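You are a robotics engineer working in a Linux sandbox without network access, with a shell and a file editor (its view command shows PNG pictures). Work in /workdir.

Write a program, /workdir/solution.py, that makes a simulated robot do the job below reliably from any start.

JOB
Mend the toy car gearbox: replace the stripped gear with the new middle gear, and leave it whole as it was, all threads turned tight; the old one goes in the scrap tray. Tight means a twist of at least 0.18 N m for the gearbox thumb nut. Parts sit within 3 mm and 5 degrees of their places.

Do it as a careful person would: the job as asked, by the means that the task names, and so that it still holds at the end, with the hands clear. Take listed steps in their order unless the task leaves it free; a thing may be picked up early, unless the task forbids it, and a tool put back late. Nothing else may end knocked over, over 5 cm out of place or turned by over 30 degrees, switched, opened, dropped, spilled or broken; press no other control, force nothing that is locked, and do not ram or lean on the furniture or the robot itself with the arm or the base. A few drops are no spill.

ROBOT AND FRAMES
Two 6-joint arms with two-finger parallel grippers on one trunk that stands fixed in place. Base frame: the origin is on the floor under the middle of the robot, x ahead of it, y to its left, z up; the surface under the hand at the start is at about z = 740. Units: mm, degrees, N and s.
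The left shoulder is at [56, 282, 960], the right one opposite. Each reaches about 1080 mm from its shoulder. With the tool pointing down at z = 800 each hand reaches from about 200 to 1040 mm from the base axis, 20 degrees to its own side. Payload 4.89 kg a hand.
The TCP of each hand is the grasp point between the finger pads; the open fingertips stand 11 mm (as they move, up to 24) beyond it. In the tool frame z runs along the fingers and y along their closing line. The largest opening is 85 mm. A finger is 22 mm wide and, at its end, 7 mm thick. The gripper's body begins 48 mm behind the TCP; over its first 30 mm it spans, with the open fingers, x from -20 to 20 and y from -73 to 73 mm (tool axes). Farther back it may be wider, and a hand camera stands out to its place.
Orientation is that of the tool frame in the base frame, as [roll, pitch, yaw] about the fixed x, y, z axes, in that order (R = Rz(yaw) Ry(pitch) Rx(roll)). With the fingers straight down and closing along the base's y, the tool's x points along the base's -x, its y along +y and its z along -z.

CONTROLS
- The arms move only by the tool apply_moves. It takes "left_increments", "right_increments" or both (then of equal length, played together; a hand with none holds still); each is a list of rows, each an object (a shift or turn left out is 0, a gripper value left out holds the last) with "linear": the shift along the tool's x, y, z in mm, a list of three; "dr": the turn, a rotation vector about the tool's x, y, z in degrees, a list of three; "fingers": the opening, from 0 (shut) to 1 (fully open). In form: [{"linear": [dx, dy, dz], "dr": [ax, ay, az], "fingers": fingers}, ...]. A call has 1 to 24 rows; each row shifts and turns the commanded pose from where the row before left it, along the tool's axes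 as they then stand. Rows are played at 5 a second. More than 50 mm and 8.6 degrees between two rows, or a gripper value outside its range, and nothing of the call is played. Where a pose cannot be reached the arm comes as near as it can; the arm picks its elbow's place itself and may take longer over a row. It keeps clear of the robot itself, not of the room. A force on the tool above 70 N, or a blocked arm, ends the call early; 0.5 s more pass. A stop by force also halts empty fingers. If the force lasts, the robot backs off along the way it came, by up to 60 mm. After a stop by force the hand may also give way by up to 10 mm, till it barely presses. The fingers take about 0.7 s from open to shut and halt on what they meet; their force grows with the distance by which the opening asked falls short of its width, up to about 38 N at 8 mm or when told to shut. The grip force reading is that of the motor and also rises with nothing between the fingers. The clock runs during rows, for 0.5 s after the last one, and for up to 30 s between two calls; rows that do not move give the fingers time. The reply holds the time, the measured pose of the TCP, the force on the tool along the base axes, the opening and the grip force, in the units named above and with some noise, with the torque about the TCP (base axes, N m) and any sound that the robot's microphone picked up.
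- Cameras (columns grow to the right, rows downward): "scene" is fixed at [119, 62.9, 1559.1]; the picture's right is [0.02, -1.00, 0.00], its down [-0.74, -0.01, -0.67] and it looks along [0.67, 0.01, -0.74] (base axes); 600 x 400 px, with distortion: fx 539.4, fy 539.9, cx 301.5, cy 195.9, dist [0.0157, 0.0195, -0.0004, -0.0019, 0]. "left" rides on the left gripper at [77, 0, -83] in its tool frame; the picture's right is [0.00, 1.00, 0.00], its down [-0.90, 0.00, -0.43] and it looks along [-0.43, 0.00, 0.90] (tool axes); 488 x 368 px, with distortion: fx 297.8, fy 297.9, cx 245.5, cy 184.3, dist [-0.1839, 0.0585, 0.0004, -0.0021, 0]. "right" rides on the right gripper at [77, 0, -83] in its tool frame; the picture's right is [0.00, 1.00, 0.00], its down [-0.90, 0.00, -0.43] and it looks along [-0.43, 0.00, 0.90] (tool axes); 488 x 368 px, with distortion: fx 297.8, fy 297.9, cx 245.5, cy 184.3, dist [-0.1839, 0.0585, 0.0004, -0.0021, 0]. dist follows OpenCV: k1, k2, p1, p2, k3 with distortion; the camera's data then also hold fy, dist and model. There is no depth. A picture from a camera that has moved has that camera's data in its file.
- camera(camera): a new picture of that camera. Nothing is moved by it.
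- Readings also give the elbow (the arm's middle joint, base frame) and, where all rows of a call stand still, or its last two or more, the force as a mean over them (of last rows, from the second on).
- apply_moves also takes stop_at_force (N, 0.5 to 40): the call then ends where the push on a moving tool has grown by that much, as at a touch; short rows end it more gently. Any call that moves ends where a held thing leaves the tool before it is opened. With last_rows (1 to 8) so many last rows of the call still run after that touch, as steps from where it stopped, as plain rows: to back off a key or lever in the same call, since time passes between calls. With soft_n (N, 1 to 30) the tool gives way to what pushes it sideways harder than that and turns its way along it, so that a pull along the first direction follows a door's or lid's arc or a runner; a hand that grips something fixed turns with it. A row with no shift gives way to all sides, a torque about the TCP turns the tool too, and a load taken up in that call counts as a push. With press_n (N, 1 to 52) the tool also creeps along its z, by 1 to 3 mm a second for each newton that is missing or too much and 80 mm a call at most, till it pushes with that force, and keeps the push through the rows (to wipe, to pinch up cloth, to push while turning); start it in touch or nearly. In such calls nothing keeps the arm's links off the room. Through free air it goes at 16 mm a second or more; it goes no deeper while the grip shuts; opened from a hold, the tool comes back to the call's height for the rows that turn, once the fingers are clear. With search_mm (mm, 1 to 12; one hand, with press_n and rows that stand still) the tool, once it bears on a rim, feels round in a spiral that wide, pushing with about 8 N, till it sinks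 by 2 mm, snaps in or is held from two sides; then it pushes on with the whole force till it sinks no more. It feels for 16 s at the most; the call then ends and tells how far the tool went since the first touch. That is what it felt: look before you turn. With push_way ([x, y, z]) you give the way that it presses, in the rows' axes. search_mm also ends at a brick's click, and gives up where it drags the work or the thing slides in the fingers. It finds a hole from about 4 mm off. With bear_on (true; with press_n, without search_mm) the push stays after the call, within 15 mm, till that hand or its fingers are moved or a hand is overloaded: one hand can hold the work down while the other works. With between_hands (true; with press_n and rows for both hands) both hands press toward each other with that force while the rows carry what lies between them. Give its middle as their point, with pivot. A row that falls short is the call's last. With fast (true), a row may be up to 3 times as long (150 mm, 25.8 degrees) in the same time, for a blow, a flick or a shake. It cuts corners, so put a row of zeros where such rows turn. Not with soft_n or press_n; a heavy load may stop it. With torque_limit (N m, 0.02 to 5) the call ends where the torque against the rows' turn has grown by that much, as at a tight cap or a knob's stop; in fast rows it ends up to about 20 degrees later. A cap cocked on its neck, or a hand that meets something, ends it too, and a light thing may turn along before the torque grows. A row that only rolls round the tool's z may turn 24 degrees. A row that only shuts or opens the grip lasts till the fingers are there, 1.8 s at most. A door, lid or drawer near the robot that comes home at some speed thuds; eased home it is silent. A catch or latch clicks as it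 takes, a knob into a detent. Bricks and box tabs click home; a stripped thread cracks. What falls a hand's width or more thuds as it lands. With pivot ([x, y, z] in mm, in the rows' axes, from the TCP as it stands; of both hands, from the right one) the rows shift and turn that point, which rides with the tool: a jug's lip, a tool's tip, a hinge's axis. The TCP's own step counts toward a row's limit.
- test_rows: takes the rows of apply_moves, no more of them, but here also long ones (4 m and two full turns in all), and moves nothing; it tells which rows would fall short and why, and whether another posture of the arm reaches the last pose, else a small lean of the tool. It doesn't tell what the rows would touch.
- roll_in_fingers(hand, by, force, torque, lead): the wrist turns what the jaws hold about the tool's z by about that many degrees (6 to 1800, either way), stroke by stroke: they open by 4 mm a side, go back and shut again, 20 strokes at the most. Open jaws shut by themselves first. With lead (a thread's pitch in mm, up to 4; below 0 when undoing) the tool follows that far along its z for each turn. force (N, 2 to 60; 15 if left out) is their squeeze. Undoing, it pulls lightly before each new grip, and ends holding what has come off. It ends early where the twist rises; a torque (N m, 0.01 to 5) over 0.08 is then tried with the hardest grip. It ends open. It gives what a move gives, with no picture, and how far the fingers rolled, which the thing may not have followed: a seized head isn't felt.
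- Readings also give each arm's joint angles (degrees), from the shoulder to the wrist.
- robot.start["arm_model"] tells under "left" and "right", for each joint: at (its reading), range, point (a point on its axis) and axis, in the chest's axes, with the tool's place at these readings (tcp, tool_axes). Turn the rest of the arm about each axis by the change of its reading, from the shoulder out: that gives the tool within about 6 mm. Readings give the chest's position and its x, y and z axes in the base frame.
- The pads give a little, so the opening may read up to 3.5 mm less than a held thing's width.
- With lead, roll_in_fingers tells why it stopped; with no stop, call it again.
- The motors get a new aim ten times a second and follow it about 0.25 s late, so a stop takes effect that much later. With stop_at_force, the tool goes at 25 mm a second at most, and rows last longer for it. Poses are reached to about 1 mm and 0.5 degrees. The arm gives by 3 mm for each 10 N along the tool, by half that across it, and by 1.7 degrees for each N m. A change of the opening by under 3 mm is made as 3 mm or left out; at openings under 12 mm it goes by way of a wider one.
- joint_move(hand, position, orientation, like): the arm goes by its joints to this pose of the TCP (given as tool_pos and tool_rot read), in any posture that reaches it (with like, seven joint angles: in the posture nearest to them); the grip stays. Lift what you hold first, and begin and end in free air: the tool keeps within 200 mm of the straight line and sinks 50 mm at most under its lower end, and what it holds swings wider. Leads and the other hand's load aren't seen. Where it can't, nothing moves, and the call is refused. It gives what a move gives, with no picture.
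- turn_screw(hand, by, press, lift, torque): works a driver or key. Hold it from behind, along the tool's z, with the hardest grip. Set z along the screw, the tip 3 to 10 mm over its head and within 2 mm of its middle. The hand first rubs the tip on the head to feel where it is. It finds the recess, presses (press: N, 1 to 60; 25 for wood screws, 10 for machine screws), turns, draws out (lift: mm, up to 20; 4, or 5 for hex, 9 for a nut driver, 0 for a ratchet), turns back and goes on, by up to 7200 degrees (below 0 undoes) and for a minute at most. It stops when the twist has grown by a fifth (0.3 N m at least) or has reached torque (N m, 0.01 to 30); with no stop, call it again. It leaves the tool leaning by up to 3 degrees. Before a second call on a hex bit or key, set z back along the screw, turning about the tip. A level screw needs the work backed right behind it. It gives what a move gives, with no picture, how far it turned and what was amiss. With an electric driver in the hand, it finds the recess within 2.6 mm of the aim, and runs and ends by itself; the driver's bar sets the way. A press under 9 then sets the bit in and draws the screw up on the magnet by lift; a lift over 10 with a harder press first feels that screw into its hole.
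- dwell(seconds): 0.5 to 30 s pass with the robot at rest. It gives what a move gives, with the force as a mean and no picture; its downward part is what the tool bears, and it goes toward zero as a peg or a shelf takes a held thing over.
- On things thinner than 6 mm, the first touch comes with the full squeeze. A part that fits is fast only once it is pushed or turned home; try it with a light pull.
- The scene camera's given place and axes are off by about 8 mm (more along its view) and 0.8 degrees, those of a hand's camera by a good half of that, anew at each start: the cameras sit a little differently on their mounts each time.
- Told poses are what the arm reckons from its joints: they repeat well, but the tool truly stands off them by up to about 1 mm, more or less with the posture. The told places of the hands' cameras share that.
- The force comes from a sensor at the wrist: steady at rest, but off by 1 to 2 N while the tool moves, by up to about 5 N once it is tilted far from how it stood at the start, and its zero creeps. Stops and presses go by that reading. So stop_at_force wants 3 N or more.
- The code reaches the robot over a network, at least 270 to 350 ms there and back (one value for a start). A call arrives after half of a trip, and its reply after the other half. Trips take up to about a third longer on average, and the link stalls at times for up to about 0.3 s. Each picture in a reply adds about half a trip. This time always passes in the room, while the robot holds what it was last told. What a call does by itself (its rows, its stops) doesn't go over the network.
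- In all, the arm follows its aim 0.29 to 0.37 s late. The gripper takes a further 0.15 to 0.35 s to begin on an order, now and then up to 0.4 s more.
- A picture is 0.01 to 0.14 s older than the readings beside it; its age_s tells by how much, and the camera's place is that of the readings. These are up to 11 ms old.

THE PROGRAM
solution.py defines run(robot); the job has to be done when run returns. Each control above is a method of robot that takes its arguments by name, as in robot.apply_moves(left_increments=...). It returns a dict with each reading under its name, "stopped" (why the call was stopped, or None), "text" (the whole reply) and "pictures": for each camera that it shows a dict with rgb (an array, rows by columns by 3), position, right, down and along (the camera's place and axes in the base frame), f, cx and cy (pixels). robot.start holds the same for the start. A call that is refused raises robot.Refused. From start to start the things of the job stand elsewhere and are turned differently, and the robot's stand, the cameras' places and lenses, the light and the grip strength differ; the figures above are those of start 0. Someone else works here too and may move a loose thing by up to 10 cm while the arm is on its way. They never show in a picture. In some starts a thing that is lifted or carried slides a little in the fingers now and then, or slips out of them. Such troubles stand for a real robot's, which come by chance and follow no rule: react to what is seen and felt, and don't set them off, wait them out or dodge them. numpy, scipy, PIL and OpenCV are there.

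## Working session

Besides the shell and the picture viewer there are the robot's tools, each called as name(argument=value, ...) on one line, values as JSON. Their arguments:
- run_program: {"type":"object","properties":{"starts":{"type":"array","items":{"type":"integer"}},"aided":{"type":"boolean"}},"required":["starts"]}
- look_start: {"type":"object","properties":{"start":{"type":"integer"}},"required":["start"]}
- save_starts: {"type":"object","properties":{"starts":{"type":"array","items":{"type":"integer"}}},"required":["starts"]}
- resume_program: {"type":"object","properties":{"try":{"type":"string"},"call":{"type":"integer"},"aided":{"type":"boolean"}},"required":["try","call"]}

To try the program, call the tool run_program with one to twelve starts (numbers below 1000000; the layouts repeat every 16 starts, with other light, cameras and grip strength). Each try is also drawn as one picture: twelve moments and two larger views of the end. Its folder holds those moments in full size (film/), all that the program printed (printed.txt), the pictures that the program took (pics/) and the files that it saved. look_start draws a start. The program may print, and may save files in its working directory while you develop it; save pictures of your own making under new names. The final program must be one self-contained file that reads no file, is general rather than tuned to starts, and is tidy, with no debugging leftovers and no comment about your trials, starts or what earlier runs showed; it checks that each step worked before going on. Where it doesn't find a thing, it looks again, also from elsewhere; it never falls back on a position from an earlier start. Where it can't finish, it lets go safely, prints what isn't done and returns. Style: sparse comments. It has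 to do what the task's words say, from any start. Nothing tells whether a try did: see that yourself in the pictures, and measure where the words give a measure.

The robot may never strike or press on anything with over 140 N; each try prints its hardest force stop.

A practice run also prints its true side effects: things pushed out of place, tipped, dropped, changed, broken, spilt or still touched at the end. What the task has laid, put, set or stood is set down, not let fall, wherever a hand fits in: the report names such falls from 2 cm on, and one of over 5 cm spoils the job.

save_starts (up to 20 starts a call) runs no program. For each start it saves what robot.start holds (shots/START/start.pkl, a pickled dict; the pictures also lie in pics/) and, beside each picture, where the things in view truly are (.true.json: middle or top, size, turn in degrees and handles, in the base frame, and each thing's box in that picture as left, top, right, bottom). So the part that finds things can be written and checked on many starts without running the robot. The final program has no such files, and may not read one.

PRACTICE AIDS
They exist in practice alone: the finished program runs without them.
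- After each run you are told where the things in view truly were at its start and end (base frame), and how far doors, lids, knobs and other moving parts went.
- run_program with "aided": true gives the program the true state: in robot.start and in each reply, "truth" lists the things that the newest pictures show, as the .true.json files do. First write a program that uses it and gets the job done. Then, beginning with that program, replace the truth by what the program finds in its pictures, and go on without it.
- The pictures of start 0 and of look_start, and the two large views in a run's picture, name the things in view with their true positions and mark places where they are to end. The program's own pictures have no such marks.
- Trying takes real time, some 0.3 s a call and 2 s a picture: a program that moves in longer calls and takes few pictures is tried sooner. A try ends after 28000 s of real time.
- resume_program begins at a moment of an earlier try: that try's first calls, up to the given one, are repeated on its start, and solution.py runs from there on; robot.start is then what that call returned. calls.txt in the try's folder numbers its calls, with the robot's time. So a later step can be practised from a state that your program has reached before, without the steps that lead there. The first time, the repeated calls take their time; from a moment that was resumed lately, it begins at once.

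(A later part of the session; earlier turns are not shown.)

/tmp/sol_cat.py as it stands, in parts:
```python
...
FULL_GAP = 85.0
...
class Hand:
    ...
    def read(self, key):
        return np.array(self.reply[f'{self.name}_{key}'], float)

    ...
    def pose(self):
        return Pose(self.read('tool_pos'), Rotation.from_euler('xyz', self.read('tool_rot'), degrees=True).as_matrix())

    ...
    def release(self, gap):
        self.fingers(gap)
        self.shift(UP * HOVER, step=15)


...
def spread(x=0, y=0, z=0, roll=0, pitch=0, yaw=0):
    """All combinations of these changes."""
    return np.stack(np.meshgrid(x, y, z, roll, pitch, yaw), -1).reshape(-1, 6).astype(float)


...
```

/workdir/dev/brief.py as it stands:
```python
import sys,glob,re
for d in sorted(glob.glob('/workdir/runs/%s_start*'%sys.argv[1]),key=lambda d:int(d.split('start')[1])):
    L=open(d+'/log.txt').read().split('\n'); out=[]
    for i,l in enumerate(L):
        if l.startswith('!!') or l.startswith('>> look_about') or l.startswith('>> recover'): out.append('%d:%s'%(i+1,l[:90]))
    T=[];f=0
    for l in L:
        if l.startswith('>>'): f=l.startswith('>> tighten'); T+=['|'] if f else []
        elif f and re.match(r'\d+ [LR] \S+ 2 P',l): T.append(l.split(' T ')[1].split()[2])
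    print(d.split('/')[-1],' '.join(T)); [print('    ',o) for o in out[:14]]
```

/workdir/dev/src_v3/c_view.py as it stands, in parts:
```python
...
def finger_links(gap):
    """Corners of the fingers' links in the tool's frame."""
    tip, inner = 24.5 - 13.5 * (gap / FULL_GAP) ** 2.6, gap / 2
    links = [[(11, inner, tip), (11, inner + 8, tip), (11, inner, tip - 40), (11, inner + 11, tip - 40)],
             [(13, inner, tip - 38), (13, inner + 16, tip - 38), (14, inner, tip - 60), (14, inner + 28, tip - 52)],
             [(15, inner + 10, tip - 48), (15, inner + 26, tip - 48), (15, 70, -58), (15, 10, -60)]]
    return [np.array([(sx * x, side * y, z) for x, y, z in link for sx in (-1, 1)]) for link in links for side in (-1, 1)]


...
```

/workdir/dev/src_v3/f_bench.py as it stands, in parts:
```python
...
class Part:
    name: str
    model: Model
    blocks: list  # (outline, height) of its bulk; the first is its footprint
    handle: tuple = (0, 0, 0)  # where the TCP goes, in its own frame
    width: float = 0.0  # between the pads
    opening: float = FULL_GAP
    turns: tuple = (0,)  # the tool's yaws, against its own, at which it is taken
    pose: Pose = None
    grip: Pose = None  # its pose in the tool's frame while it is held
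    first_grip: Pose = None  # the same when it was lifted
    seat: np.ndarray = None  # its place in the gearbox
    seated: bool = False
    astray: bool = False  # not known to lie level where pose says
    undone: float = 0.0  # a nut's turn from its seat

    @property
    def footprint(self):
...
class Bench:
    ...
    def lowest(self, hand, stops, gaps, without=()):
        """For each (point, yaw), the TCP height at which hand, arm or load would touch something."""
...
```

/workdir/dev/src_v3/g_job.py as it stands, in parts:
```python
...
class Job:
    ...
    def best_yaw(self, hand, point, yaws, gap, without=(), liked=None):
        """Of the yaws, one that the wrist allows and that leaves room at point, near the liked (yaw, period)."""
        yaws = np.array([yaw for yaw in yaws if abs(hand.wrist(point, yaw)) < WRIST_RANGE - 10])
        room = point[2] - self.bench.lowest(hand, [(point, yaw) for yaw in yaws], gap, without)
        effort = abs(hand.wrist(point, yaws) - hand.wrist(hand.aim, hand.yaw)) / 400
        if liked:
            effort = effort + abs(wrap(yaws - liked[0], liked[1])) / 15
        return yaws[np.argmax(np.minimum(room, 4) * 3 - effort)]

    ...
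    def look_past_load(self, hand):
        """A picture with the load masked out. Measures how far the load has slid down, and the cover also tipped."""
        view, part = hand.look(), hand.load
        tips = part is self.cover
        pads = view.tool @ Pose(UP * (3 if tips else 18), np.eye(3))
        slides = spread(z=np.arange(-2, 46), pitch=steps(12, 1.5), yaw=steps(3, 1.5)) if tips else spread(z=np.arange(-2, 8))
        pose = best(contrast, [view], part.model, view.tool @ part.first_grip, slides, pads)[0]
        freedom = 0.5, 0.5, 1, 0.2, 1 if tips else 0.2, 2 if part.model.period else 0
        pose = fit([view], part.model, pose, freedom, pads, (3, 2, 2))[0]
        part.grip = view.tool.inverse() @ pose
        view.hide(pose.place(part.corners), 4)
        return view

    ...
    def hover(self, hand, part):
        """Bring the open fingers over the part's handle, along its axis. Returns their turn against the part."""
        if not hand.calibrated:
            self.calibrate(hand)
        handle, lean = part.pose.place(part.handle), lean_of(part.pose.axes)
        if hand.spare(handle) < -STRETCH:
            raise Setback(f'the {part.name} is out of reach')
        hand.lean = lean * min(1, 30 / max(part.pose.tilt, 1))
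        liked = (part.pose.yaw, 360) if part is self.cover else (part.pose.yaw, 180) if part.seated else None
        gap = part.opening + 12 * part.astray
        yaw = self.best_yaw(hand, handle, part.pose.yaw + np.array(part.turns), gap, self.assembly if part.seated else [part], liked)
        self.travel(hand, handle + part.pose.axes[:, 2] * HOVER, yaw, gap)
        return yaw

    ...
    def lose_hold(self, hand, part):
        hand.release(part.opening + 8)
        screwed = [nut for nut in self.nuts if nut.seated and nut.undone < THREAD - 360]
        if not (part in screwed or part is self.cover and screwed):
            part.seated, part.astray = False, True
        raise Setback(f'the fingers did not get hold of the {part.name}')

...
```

View /tmp/m1.png

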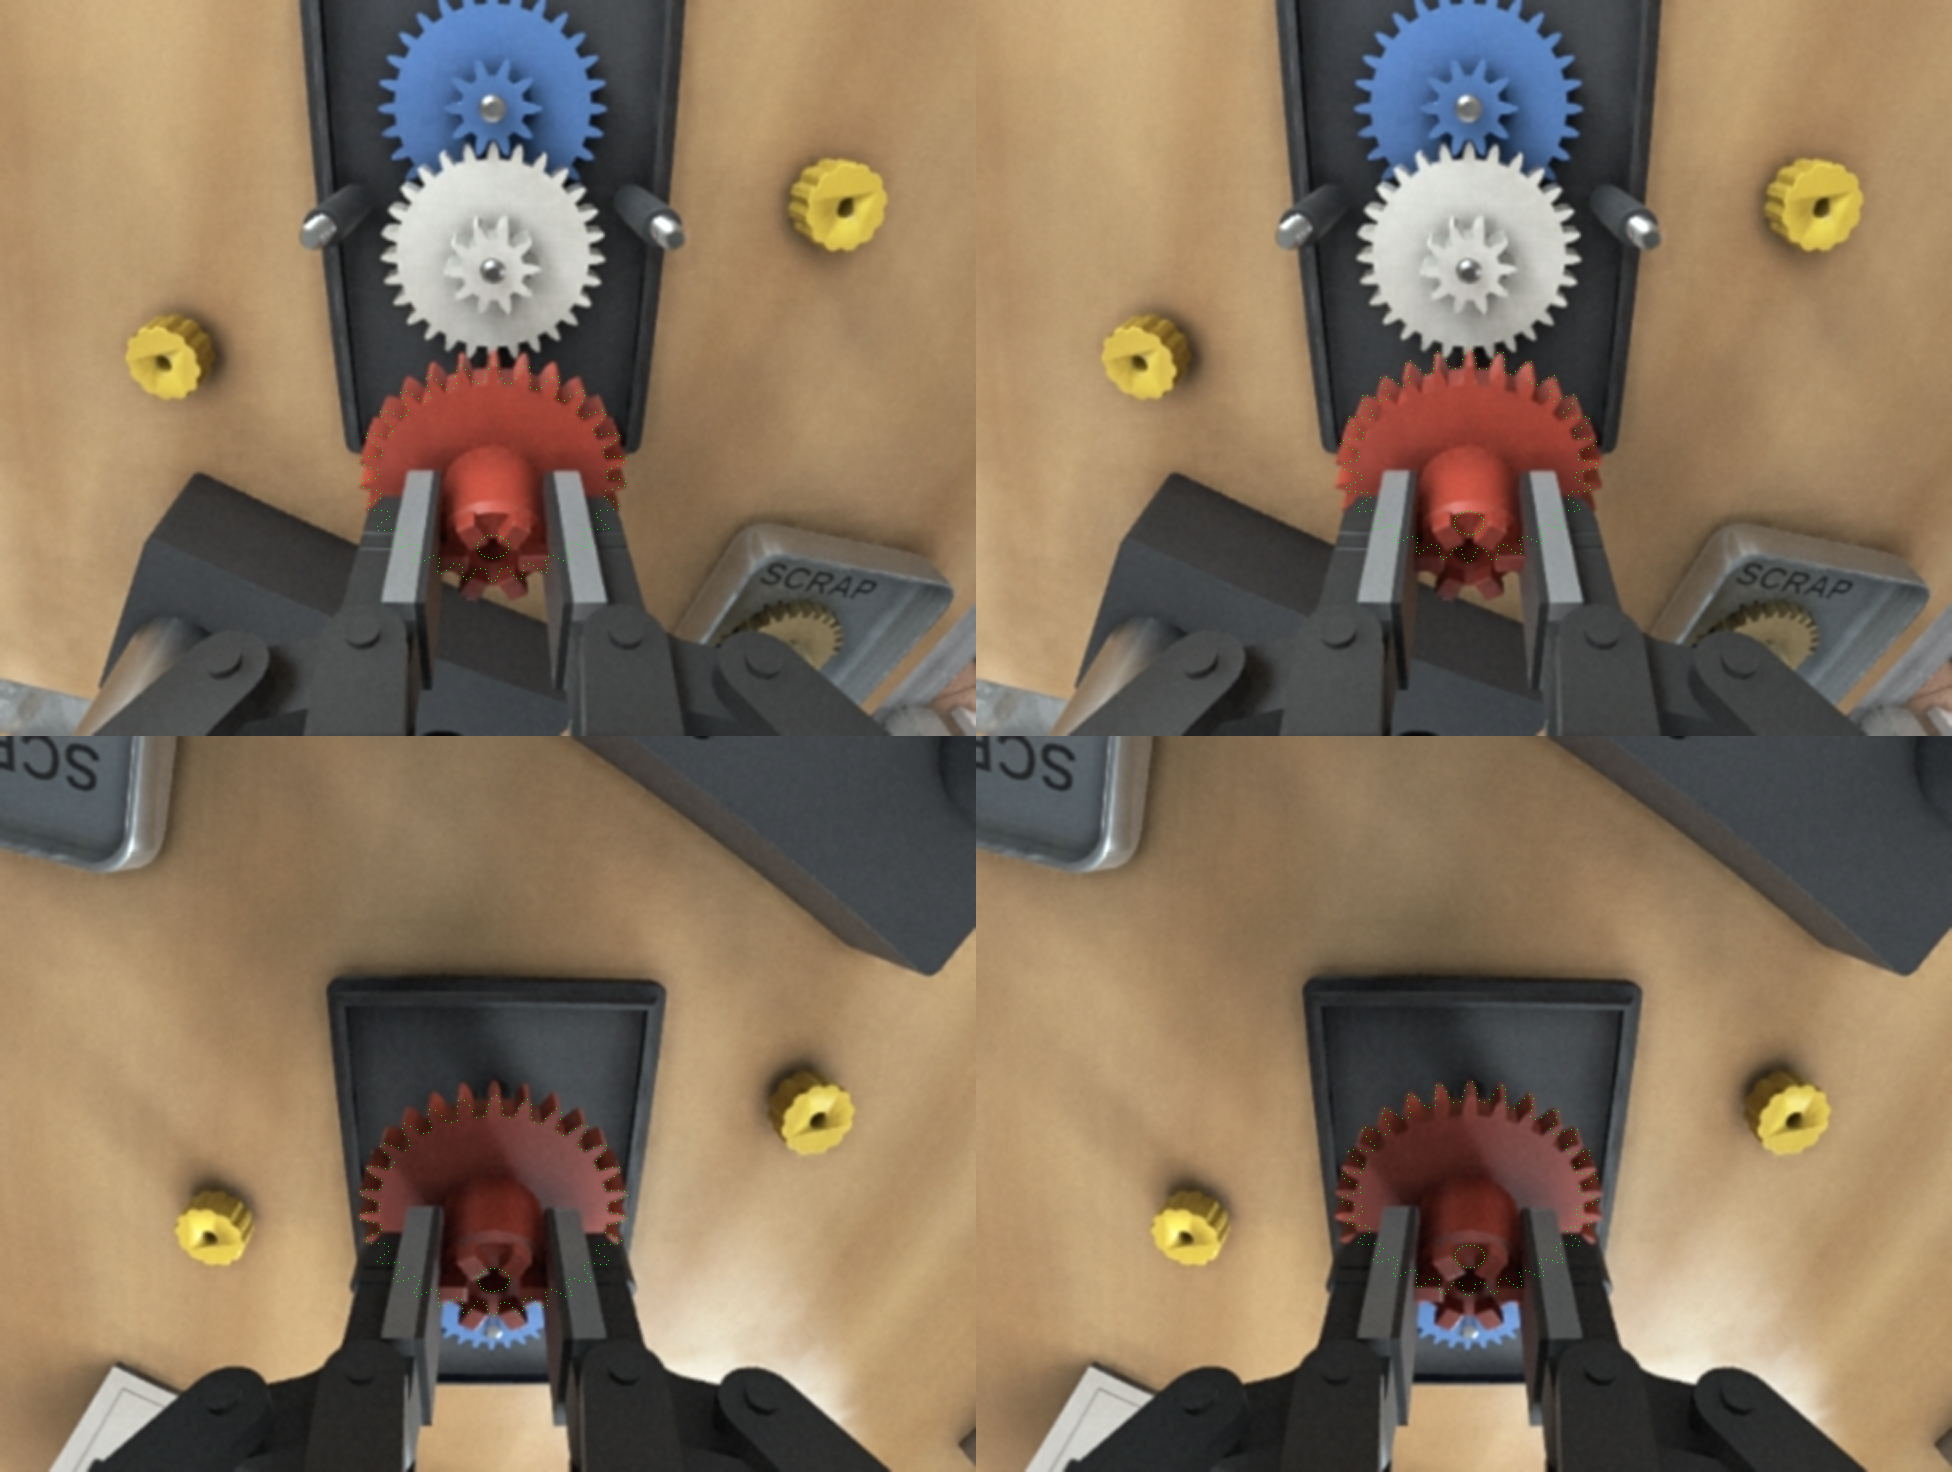

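```bash
cd /workdir && for f in runs/0[12]*/log.txt; do if grep -q "slipped" $f && ! grep -q "## inject" $f; then echo $f $(grep "slipped" $f | cut -c1-90); fi; done; grep -l slipped runs/*/printed.txt | wc -l; ls -d runs/*_start* | wc -l; cat dev/cases.py; cat /tmp/t3.py
```

```text
runs/017_start2/log.txt !! put_in Dropped('the cover slipped out of the fingers') !! set_aside Dropped('the cover slipped out of the fingers')
runs/020_start4/log.txt !! touch_down Dropped('the thumb nut slipped out of the fingers') !! set_aside Dropped('the thumb nut slipped out of the fingers')
27
122
import sys; sys.path.insert(0,'/workdir/dev')
from lib import *
TN={'stripped gear':'stripped gear','new gear':'middle gear','drive gear':'drive gear','cover':'gearbox cover','thumb nut':'gearbox thumb nut'}
def cases(m,pats=('02[2-9]_*','03?_*')):
    """(run, name, shots, truth) of each look_about round in which the part was near the middle; one per resting pose"""
    out=[]
    for pat in pats:
      for d in runs(pat):
        if 'look_about' not in open(d+'/log.txt').read(): continue
        r=Run(m,d); S=[x for x in r.shots if x['tag'].startswith('look_about')]; seen=set(); i=0
        while i+2<len(S):
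            g=S[i:i+3]; P=[np.array(x['read'][x['cam']+'_tool_pos']) for x in g]
            if g[2]['n']-g[0]['n']>7 or max(m.apart(p,P[0]) for p in P)>25 or abs(P[0][2]-P[2][2])>45 or P[0][2]>1000: i+=1; continue
            i+=3; name=g[0]['tag'].split(' ',2)[2]
            if name not in TN: continue
            ts=[t for x in g for t in x['truth'] or [] if t['name']==TN[name]]
            if not ts: continue
            t=min(ts,key=lambda t:m.apart(t['centre'],P[0])); key=(name,*np.round(np.array(t['centre'])/3),round(t['tilt']/4))
            if key in seen or m.apart(t['centre'],P[0])>(80 if name=='cover' else 45): continue
            seen.add(key); out.append((r,d[-12:].strip('/s'),name,g,t))
    return out
if __name__=='__main__':
    m=load(*'abcdefg'); ims=[]
    C=cases(m); print(len(C))
    for r,d,name,g,t in C:
        print(d,name,t['centre'],t['tilt'],end=' | ')
        if name=='thumb nut' and t['tilt']>30 and len(ims)<60:
            row=[]
            for x in g:
                v=rview(r,x); c=v.project(np.array([t['centre']]))[0].astype(int); h=28
                for im in (v.rgb,v.colours['yellow'][...,None]*np.array([255,255,255.])*v.clear[...,None]):
                    o=cv2.copyMakeBorder(np.clip(im,0,255),200,200,200,200,0)[c[1]+200-h:c[1]+200+h,c[0]+200-h:c[0]+200+h]
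                    o=cv2.resize(o,(140,140),interpolation=cv2.INTER_CUBIC); ims.append(o)
            cv2.putText(ims[-6],'t%d'%t['tilt'],(2,14),0,0.5,(0,255,0),1)
    tile(ims,12)
import sys,time; sys.path.insert(0,'/workdir/dev')
src=open('/tmp/t2.py').read().split('ims=[]\nfor r,d')[0]; exec(src)
R=float(sys.argv[3]) if len(sys.argv)>3 else 28.5
for k in ('stripped gear',): SOL[k][1][0]=(circle(R,n=16),0,8)
for r,d,name,g,t in cases(m):
    if sys.argv[1] not in name or 60<t['tilt']<120: continue
    colour,solids,model,cz=SOL[name]; V=[rview(r,x) for x in g]
    c0=np.array(t['centre']); yaws=t['yaw']+steps(30,3) if name=='cover' else [0]
    p0,s0=max((search(V,model,c0+[3,-4,0],30,2,yaws,z) for z in TABLE+np.arange(0,55,9)),key=lambda h:h[1])
    p,s=tumble2(V,colour,solids,p0,name=='cover'); po=tumble(V,model,p0)[0]
    o,a,b=solids[0]; mid=UP*(a+b)/2
    if p.tilt>90: p=p@Pose(2*mid,turned([180,0,0]))
    top=max(s[2] for s in solids); out=[]
    if name!='cover':
      for q in (p,po):
        out.append([round(best(contrast,V,Model([bore(colour,z)],[]),q,spread(steps(6,0.75),steps(6,0.75)))[1]) for z in (top,a+b)])
    cc=cz if t['tilt']<90 else a+b-cz
    print('%s %-8s true t%3d | new t%3d err %s | old t%3d err %s'%(d,name[:8],t['tilt'],p.tilt,np.round(p.place([0,0,cc])-c0).astype(int),po.tilt,np.round(po.place([0,0,cc])-c0).astype(int)),out)
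```

```bash
cd /workdir && python3 - <<'E'
import re
def sub(f,a,b):
    s=open('src/'+f).read(); assert s.count(a)==1,(f,a,s.count(a)); open('src/'+f,'w').write(s.replace(a,b))
sub('c_view.py',"for x, y, z in link for sx in (-1, 1)])","for x, y, z in link for sx in (-1, 0, 1)])")
sub('c_view.py','"""Corners of the fingers\' links in the tool\'s frame."""','"""Points on the edges of the fingers\' links, in the tool\'s frame."""')
sub('g_job.py',"""        room = point[2] - self.bench.lowest(hand, [(point, yaw) for yaw in yaws], gap, without)
""","""        room, ample = (np.minimum(point[2] - self.bench.lowest(hand, [(point, yaw) for yaw in yaws], wide, without), 4)
                       for wide in (gap, min(gap + 14, FULL_GAP)))
""")
sub('g_job.py',"np.argmax(np.minimum(room, 4) * 3 - effort)","np.argmax(3 * room + ample - effort)")
sub('g_job.py',"else spread(z=np.arange(-2, 8))","else spread(z=np.arange(-2, 6))")
sub('g_job.py',"(part.pose.yaw, 180) if part.seated else None\n        gap","(part.pose.yaw, 180) if part.seated else part.liked\n        gap")
sub('g_job.py',"""        hand.release(part.opening + 8)
""","""        hand.release(part.opening + 8)
        part.liked = hand.yaw + 60, 180
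""")
sub('f_bench.py',"""    pose: Pose = None
""","""    liked: tuple = None  # the tool's yaw to try after a failed grip, and its period
    pose: Pose = None
""")
E
dev/build.sh 0 0
```

```text
1465 solution.py
```

run_program(starts=[212,213,214,215,216,217,218,219,220,221,222,223], aided=true)

```text
start 212: the program ran to its end; ended at 836 s after 340 calls; force stops 0; side effects: none; picture: runs/032_start212/film.png
truly, at the start (base frame, mm): gearbox base middle [623.0, -90.0, 766.0], turned 170.0 degrees; middle gear middle [783.0, 36.0, 750.0], turned 103.0 degrees; drive gear middle [573.0, -81.0, 782.0], turned 170.0 degrees; gearbox cover middle [623.0, -90.0, 793.0], turned 170.0 degrees; gearbox thumb nut middle [629.0, -50.0, 793.0], turned 170.0 degrees; gearbox thumb nut middle [615.0, -129.0, 793.0], turned 170.0 degrees; scrap tray inside top [389.0, -63.0, 744.0], turned -135.0 degrees; gearbox leaflet middle [819.0, -236.0, 873.0], turned -134.0 degrees
truly, at the end (base frame, mm): gearbox base middle [622.0, -89.0, 766.0], turned 169.0 degrees; middle gear middle [610.0, -87.0, 768.0], turned 53.0 degrees; drive gear middle [572.0, -80.0, 782.0], turned -175.0 degrees; gearbox cover middle [623.0, -89.0, 793.0], turned 170.0 degrees; gearbox thumb nut middle [629.0, -50.0, 793.0], turned -91.0 degrees; gearbox thumb nut middle [614.0, -128.0, 793.0], turned -71.0 degrees; stripped gear middle [389.0, -63.0, 754.0], turned -168.0 degrees; scrap tray inside top [389.0, -63.0, 744.0], turned -135.0 degrees

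start 213: the program ran to its end; ended at 973 s after 392 calls; force stops 0; side effects: none; picture: runs/032_start213/film.png
truly, at the start (base frame, mm): gearbox base middle [829.0, -23.0, 766.0], turned -85.0 degrees; middle gear middle [870.0, 186.0, 750.0], turned 147.0 degrees; drive gear middle [833.0, -74.0, 782.0], turned -85.0 degrees; gearbox cover middle [829.0, -23.0, 793.0], turned -85.0 degrees; gearbox thumb nut middle [789.0, -27.0, 793.0], turned -85.0 degrees; gearbox thumb nut middle [869.0, -21.0, 793.0], turned -85.0 degrees; scrap tray inside top [620.0, -170.0, 744.0], turned -90.0 degrees; scrap tray middle [620.0, -170.0, 751.0], turned -90.0 degrees; circuit breaker middle [820.0, 325.0, 777.0], turned -90.0 degrees; circuit breaker middle [813.0, 375.0, 777.0], turned -90.0 degrees; circuit breaker middle [818.0, 425.0, 777.0], turned -90.0 degrees; circuit breaker middle [815.0, 475.0, 777.0], turned -90.0 degrees; circuit breaker middle [812.0, 525.0, 777.0], turned -90.0 degrees; earth leakage switch middle [940.0, 370.0, 777.0], turned -90.0 degrees; blank module middle [938.0, 440.0, 773.0], turned -90.0 degrees
truly, at the end (base frame, mm): gearbox base middle [828.0, -23.0, 766.0], turned -85.0 degrees; first gear middle [826.0, 1.0, 758.0], turned -85.0 degrees; middle gear middle [829.0, -36.0, 768.0], turned 94.0 degrees; drive gear middle [832.0, -74.0, 782.0], turned -47.0 degrees; gearbox cover middle [828.0, -23.0, 793.0], turned -86.0 degrees; gearbox thumb nut middle [789.0, -28.0, 793.0], turned 30.0 degrees; gearbox thumb nut middle [868.0, -21.0, 793.0], turned 27.0 degrees; stripped gear middle [620.0, -170.0, 754.0], turned -87.0 degrees; scrap tray inside top [620.0, -170.0, 744.0], turned -90.0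 degrees
the drive gear slipped out of the fingers; trying again
the new gear slipped out of the fingers; trying again

start 214: the program ran to its end; ended at 835 s after 324 calls; force stops 0; side effects: none; picture: runs/032_start214/film.png
truly, at the start (base frame, mm): gearbox base middle [696.0, -126.0, 766.0], turned -104.0 degrees; middle gear middle [690.0, 135.0, 750.0], turned 168.0 degrees; drive gear middle [684.0, -176.0, 782.0], turned -104.0 degrees; gearbox cover middle [696.0, -126.0, 793.0], turned -104.0 degrees; gearbox thumb nut middle [657.0, -118.0, 793.0], turned -104.0 degrees; gearbox thumb nut middle [734.0, -137.0, 793.0], turned -104.0 degrees; scrap tray inside top [495.0, -28.0, 744.0], turned -135.0 degrees; scrap tray middle [495.0, -28.0, 751.0], turned -135.0 degrees; gearbox leaflet middle [930.0, -219.0, 873.0], turned -139.0 degrees
truly, at the end (base frame, mm): gearbox base middle [696.0, -127.0, 766.0], turned -104.0 degrees; middle gear middle [693.0, -140.0, 768.0], turned -143.0 degrees; drive gear middle [683.0, -176.0, 782.0], turned -116.0 degrees; gearbox cover middle [696.0, -127.0, 793.0], turned -104.0 degrees; gearbox thumb nut middle [657.0, -118.0, 793.0], turned -8.0 degrees; gearbox thumb nut middle [734.0, -137.0, 793.0], turned 86.0 degrees; stripped gear middle [495.0, -28.0, 754.0], turned -87.0 degrees; scrap tray inside top [495.0, -28.0, 744.0], turned -135.0 degrees

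start 215: the program ran to its end; ended at 807 s after 330 calls; force stops 0; side effects: none; picture: runs/032_start215/film.png
truly, at the start (base frame, mm): gearbox base middle [678.0, -59.0, 766.0], turned -163.0 degrees; middle gear middle [599.0, 88.0, 750.0], turned 171.0 degrees; drive gear middle [629.0, -74.0, 782.0], turned -163.0 degrees; gearbox cover middle [678.0, -59.0, 793.0], turned -163.0 degrees; gearbox thumb nut middle [665.0, -21.0, 793.0], turned -163.0 degrees; gearbox thumb nut middle [689.0, -97.0, 793.0], turned -163.0 degrees; scrap tray inside top [460.0, 7.0, 744.0], turned -135.0 degrees; gearbox leaflet middle [881.0, -176.0, 873.0], turned -138.0 degrees; scrap tray middle [460.0, 7.0, 751.0], turned -135.0 degrees
truly, at the end (base frame, mm): gearbox base middle [677.0, -59.0, 766.0], turned -163.0 degrees; middle gear middle [665.0, -63.0, 768.0], turned 157.0 degrees; drive gear middle [628.0, -73.0, 782.0], turned -163.0 degrees; gearbox cover middle [677.0, -59.0, 793.0], turned -163.0 degrees; gearbox thumb nut middle [665.0, -21.0, 793.0], turned -67.0 degrees; gearbox thumb nut middle [688.0, -97.0, 793.0], turned -41.0 degrees; stripped gear middle [460.0, 7.0, 754.0], turned -139.0 degrees; scrap tray inside top [460.0, 7.0, 744.0], turned -135.0 degrees

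start 216: the program ran to its end; ended at 893 s after 377 calls; force stops 0; side effects: none; picture: runs/032_start216/film.png
truly, at the start (base frame, mm): gearbox base middle [555.0, -162.0, 766.0], turned -103.0 degrees; middle gear middle [685.0, 18.0, 750.0], turned 151.0 degrees; drive gear middle [544.0, -212.0, 782.0], turned -103.0 degrees; gearbox cover middle [555.0, -162.0, 793.0], turned -103.0 degrees; gearbox thumb nut middle [516.0, -155.0, 793.0], turned -103.0 degrees; gearbox thumb nut middle [594.0, -172.0, 793.0], turned -103.0 degrees; scrap tray inside top [389.0, -63.0, 744.0], turned -135.0 degrees; scrap tray middle [389.0, -63.0, 751.0], turned -135.0 degrees; gearbox leaflet middle [866.0, -203.0, 873.0], turned -129.0 degrees; circuit breaker middle [880.0, 145.0, 777.0], turned -135.0 degrees
truly, at the end (base frame, mm): gearbox base middle [556.0, -164.0, 766.0], turned -103.0 degrees; middle gear middle [553.0, -176.0, 768.0], turned 154.0 degrees; drive gear middle [544.0, -213.0, 782.0], turned -93.0 degrees; gearbox cover middle [555.0, -163.0, 793.0], turned -103.0 degrees; gearbox thumb nut middle [516.0, -156.0, 793.0], turned 16.0 degrees; gearbox thumb nut middle [594.0, -174.0, 793.0], turned 4.0 degrees; stripped gear middle [389.0, -63.0, 754.0], turned -78.0 degrees; scrap tray inside top [389.0, -63.0, 744.0], turned -135.0 degrees
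the new gear does not go into its place; trying again

start 217: the program ran to its end; ended at 859 s after 338 calls; force stops 0; side effects: none; picture: runs/032_start217/film.png
truly, at the start (base frame, mm): gearbox base middle [657.0, 52.0, 766.0], turned 149.0 degrees; middle gear middle [771.0, 179.0, 750.0], turned -65.0 degrees; drive gear middle [614.0, 78.0, 782.0], turned 149.0 degrees; gearbox cover middle [657.0, 52.0, 793.0], turned 149.0 degrees; gearbox thumb nut middle [677.0, 86.0, 793.0], turned 149.0 degrees; gearbox thumb nut middle [636.0, 18.0, 793.0], turned 149.0 degrees; scrap tray inside top [424.0, -28.0, 744.0], turned -135.0 degrees; gearbox leaflet middle [907.0, -159.0, 873.0], turned -118.0 degrees; scrap tray middle [424.0, -28.0, 751.0], turned -135.0 degrees
truly, at the end (base frame, mm): gearbox base middle [657.0, 52.0, 766.0], turned 149.0 degrees; drive gear middle [613.0, 78.0, 782.0], turned 149.0 degrees; gearbox cover middle [657.0, 52.0, 793.0], turned 149.0 degrees; gearbox thumb nut middle [677.0, 87.0, 793.0], turned -111.0 degrees; gearbox thumb nut middle [635.0, 19.0, 793.0], turned -80.0 degrees; stripped gear middle [425.0, -28.0, 754.0], turned 138.0 degrees; scrap tray inside top [424.0, -28.0, 744.0], turned -135.0 degrees

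start 218: the program ran to its end; ended at 1058 s after 409 calls; force stops 0; side effects: none; picture: runs/032_start218/film.png
truly, at the start (base frame, mm): gearbox base middle [731.0, -7.0, 766.0], turned 150.0 degrees; middle gear middle [811.0, 130.0, 750.0], turned 176.0 degrees; drive gear middle [686.0, 18.0, 782.0], turned 150.0 degrees; gearbox cover middle [731.0, -7.0, 793.0], turned 150.0 degrees; gearbox thumb nut middle [750.0, 28.0, 793.0], turned 150.0 degrees; gearbox thumb nut middle [710.0, -41.0, 793.0], turned 150.0 degrees; scrap tray inside top [495.0, -28.0, 744.0], turned -135.0 degrees; circuit breaker middle [986.0, 180.0, 777.0], turned -135.0 degrees; circuit breaker middle [1017.0, 221.0, 777.0], turned -135.0 degrees; scrap tray middle [495.0, -28.0, 751.0], turned -135.0 degrees; circuit breaker middle [1056.0, 252.0, 777.0], turned -135.0 degrees
truly, at the end (base frame, mm): gearbox base middle [727.0, 48.0, 766.0], turned 176.0 degrees; first gear middle [752.0, 46.0, 758.0], turned 177.0 degrees; middle gear middle [714.0, 49.0, 768.0], turned 34.0 degrees; drive gear middle [676.0, 51.0, 782.0], turned -96.0 degrees; gearbox cover middle [727.0, 48.0, 793.0], turned 176.0 degrees; gearbox thumb nut middle [728.0, 88.0, 793.0], turned -69.0 degrees; gearbox thumb nut middle [723.0, 8.0, 794.0], turned -44.0 degrees; stripped gear middle [494.0, -28.0, 754.0], turned 162.0 degrees; scrap tray inside top [495.0, -28.0, 744.0], turned -135.0 degrees
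the fingers did not get hold of the thumb nut; trying again

start 219: the program ran to its end; ended at 873 s after 358 calls; force stops 0; side effects: none; picture: runs/032_start219/film.png
truly, at the start (base frame, mm): gearbox base middle [650.0, -221.0, 766.0], turned -140.0 degrees; middle gear middle [732.0, -73.0, 750.0], turned 56.0 degrees; drive gear middle [611.0, -253.0, 782.0], turned -140.0 degrees; gearbox cover middle [650.0, -221.0, 793.0], turned -140.0 degrees; gearbox thumb nut middle [624.0, -191.0, 793.0], turned -140.0 degrees; gearbox thumb nut middle [675.0, -252.0, 793.0], turned -140.0 degrees; scrap tray inside top [583.0, -39.0, 744.0], turned -65.0 degrees; scrap tray middle [583.0, -39.0, 751.0], turned -65.0 degrees; gearbox leaflet middle [858.0, -341.0, 873.0], turned -140.0 degrees
truly, at the end (base frame, mm): gearbox base middle [649.0, -221.0, 766.0], turned -140.0 degrees; middle gear middle [640.0, -229.0, 768.0], turned 0.0 degrees; drive gear middle [610.0, -254.0, 782.0], turned -138.0 degrees; gearbox cover middle [650.0, -221.0, 793.0], turned -140.0 degrees; gearbox thumb nut middle [623.0, -191.0, 793.0], turned -17.0 degrees; gearbox thumb nut middle [674.0, -252.0, 793.0], turned 54.0 degrees; stripped gear middle [583.0, -39.0, 754.0], turned -118.0 degrees; scrap tray inside top [583.0, -39.0, 744.0], turned -65.0 degrees

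start 220: the program ran to its end; ended at 902 s after 349 calls; force stops 0; side effects: none; picture: runs/032_start220/film.png
truly, at the start (base frame, mm): gearbox base middle [650.0, -52.0, 766.0], turned -151.0 degrees; middle gear middle [877.0, 39.0, 750.0], turned -146.0 degrees; drive gear middle [605.0, -76.0, 782.0], turned -151.0 degrees; gearbox cover middle [650.0, -52.0, 793.0], turned -151.0 degrees; gearbox thumb nut middle [630.0, -17.0, 793.0], turned -151.0 degrees; gearbox thumb nut middle [669.0, -87.0, 793.0], turned -151.0 degrees; scrap tray inside top [460.0, -134.0, 744.0], turned -135.0 degrees; gearbox leaflet middle [912.0, -265.0, 873.0], turned -118.0 degrees; scrap tray middle [460.0, -134.0, 751.0], turned -135.0 degrees
truly, at the end (base frame, mm): gearbox base middle [650.0, -52.0, 766.0], turned -152.0 degrees; first gear middle [672.0, -40.0, 758.0], turned -152.0 degrees; middle gear middle [638.0, -58.0, 768.0], turned 106.0 degrees; drive gear middle [605.0, -76.0, 782.0], turned 167.0 degrees; gearbox cover middle [650.0, -52.0, 793.0], turned -151.0 degrees; gearbox thumb nut middle [630.0, -17.0, 793.0], turned -34.0 degrees; gearbox thumb nut middle [668.0, -88.0, 793.0], turned -29.0 degrees; stripped gear middle [460.0, -135.0, 754.0], turned -147.0 degrees; scrap tray inside top [460.0, -134.0, 744.0], turned -135.0 degrees

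start 221: the program ran to its end; ended at 815 s after 335 calls; force stops 0; side effects: none; picture: runs/032_start221/film.png
truly, at the start (base frame, mm): gearbox base middle [606.0, -71.0, 766.0], turned -155.0 degrees; middle gear middle [710.0, -178.0, 750.0], turned 125.0 degrees; drive gear middle [560.0, -93.0, 782.0], turned -155.0 degrees; gearbox cover middle [606.0, -71.0, 793.0], turned -155.0 degrees; gearbox thumb nut middle [588.0, -35.0, 793.0], turned -155.0 degrees; gearbox thumb nut middle [622.0, -108.0, 793.0], turned -155.0 degrees; scrap tray inside top [389.0, -134.0, 744.0], turned -135.0 degrees; gearbox leaflet middle [841.0, -326.0, 873.0], turned -146.0 degrees; circuit breaker middle [880.0, 75.0, 777.0], turned -135.0 degrees; circuit breaker middle [911.0, 115.0, 777.0], turned -135.0 degrees
truly, at the end (base frame, mm): gearbox base middle [605.0, -71.0, 766.0], turned -155.0 degrees; middle gear middle [593.0, -77.0, 768.0], turned 165.0 degrees; drive gear middle [559.0, -93.0, 782.0], turned -143.0 degrees; gearbox cover middle [605.0, -71.0, 793.0], turned -155.0 degrees; gearbox thumb nut middle [587.0, -36.0, 793.0], turned 54.0 degrees; gearbox thumb nut middle [621.0, -108.0, 793.0], turned -44.0 degrees; stripped gear middle [388.0, -134.0, 754.0], turned -153.0 degrees; scrap tray inside top [389.0, -134.0, 744.0], turned -135.0 degrees

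start 222: the program ran to its end; ended at 829 s after 336 calls; force stops 0; side effects: none; picture: runs/032_start222/film.png
truly, at the start (base frame, mm): gearbox base middle [659.0, 46.0, 766.0], turned -114.0 degrees; middle gear middle [656.0, -156.0, 750.0], turned 59.0 degrees; drive gear middle [638.0, -1.0, 782.0], turned -114.0 degrees; gearbox cover middle [659.0, 46.0, 793.0], turned -114.0 degrees; gearbox thumb nut middle [622.0, 61.0, 793.0], turned -114.0 degrees; gearbox thumb nut middle [695.0, 29.0, 793.0], turned -114.0 degrees; scrap tray inside top [424.0, -28.0, 744.0], turned -135.0 degrees; circuit breaker middle [916.0, 181.0, 777.0], turned -135.0 degrees; gearbox leaflet middle [853.0, -258.0, 873.0], turned -131.0 degrees; circuit breaker middle [946.0, 221.0, 777.0], turned -135.0 degrees; circuit breaker middle [985.0, 253.0, 777.0], turned -135.0 degrees; scrap tray middle [424.0, -28.0, 751.0], turned -135.0 degrees; circuit breaker middle [1018.0, 290.0, 777.0], turned -135.0 degrees
truly, at the end (base frame, mm): gearbox base middle [659.0, 46.0, 766.0], turned -114.0 degrees; drive gear middle [638.0, -1.0, 782.0], turned -101.0 degrees; gearbox cover middle [659.0, 45.0, 793.0], turned -114.0 degrees; gearbox thumb nut middle [622.0, 61.0, 793.0], turned -13.0 degrees; gearbox thumb nut middle [695.0, 28.0, 793.0], turned -1.0 degrees; stripped gear middle [424.0, -28.0, 754.0], turned -123.0 degrees; scrap tray inside top [424.0, -28.0, 744.0], turned -135.0 degrees

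start 223: the program ran to its end; ended at 823 s after 334 calls; force stops 0; side effects: none; picture: runs/032_start223/film.png
truly, at the start (base frame, mm): gearbox base middle [567.0, -25.0, 766.0], turned -174.0 degrees; middle gear middle [517.0, -207.0, 750.0], turned -9.0 degrees; drive gear middle [517.0, -30.0, 782.0], turned -174.0 degrees; gearbox cover middle [567.0, -25.0, 793.0], turned -174.0 degrees; gearbox thumb nut middle [562.0, 15.0, 793.0], turned -174.0 degrees; gearbox thumb nut middle [571.0, -65.0, 793.0], turned -174.0 degrees; scrap tray inside top [354.0, -170.0, 744.0], turned -135.0 degrees; gearbox leaflet middle [793.0, -368.0, 873.0], turned -117.0 degrees; circuit breaker middle [845.0, 39.0, 777.0], turned -135.0 degrees; circuit breaker middle [875.0, 79.0, 777.0], turned -135.0 degrees
truly, at the end (base frame, mm): gearbox base middle [567.0, -24.0, 766.0], turned -175.0 degrees; middle gear middle [555.0, -25.0, 768.0], turned 6.0 degrees; drive gear middle [517.0, -29.0, 782.0], turned -174.0 degrees; gearbox cover middle [567.0, -24.0, 793.0], turned -174.0 degrees; gearbox thumb nut middle [563.0, 16.0, 793.0], turned -29.0 degrees; gearbox thumb nut middle [570.0, -64.0, 793.0], turned -72.0 degrees; stripped gear middle [354.0, -169.0, 754.0], turned -177.0 degrees; scrap tray inside top [354.0, -170.0, 744.0], turned -135.0 degrees
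```

```bash
cd /workdir; python3 dev/brief.py 032; echo; grep -n "camera" runs/032_start218/log.txt | sed -E "s/^([0-9]+):([0-9]+) camera (left|right).*'(base [^']*)'.*/\1:\2 \4/" | grep base | awk '{k=$3" "$4" "$6; if(k!=p) print; p=k}' | cut -c1-80
```

```text
032_start212 | 0.16 0.24 0.12 0.1 0.28 | 0.17 0.09 0.23 0.3
032_start213 | 0.23 0.34 | 0.24 0.33
     188:!! lift Setback('the drive gear slipped out of the fingers')
     192:>> look_about right drive gear
     305:!! put_in Setback('the new gear slipped out of the fingers')
     309:>> look_about left new gear
032_start214 | 0.25 | 0.2 0.12 0.23 0.33
032_start215 | 0.28 | 0.25 0.35
     421:>> look_about right thumb nut
032_start216 | 0.24 0.26 0.14 0.36 | 0.17 0.24 0.33
     276:!! put_in Setback('the new gear does not go into its place')
032_start217 | 0.2 0.31 | 0.25 0.37
032_start218 | 0.25 0.33 | 0.24 0.31
     487:!! run_down Setback('the fingers did not get hold of the thumb nut')
     491:>> look_about right thumb nut
     559:>> look_about right gearbox
032_start219 | 0.25 0.35 | 0.26 0.35
032_start220 | 0.23 0.33 | 0.26
032_start221 | 0.21 0.31 | 0.13 0.18 0.25 0.36
032_start222 | 0.22 0.31 | 0.22 0.31
032_start223 | 0.26 0.36 | 0.29

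5:4 base 731 -7 766 y150 t0
85:66 base 730 -7 766 y153 t0
133:104 base 731 -7 766 y153 t0
387:250 base 732 -7 766 y153 t0
451:298 base 734 -8 766 y153 t0
493:321 base 721 20 766 y175 t0
555:351 base 725 47 766 y177 t0
636:407 base 727 48 766 y176 t0
```

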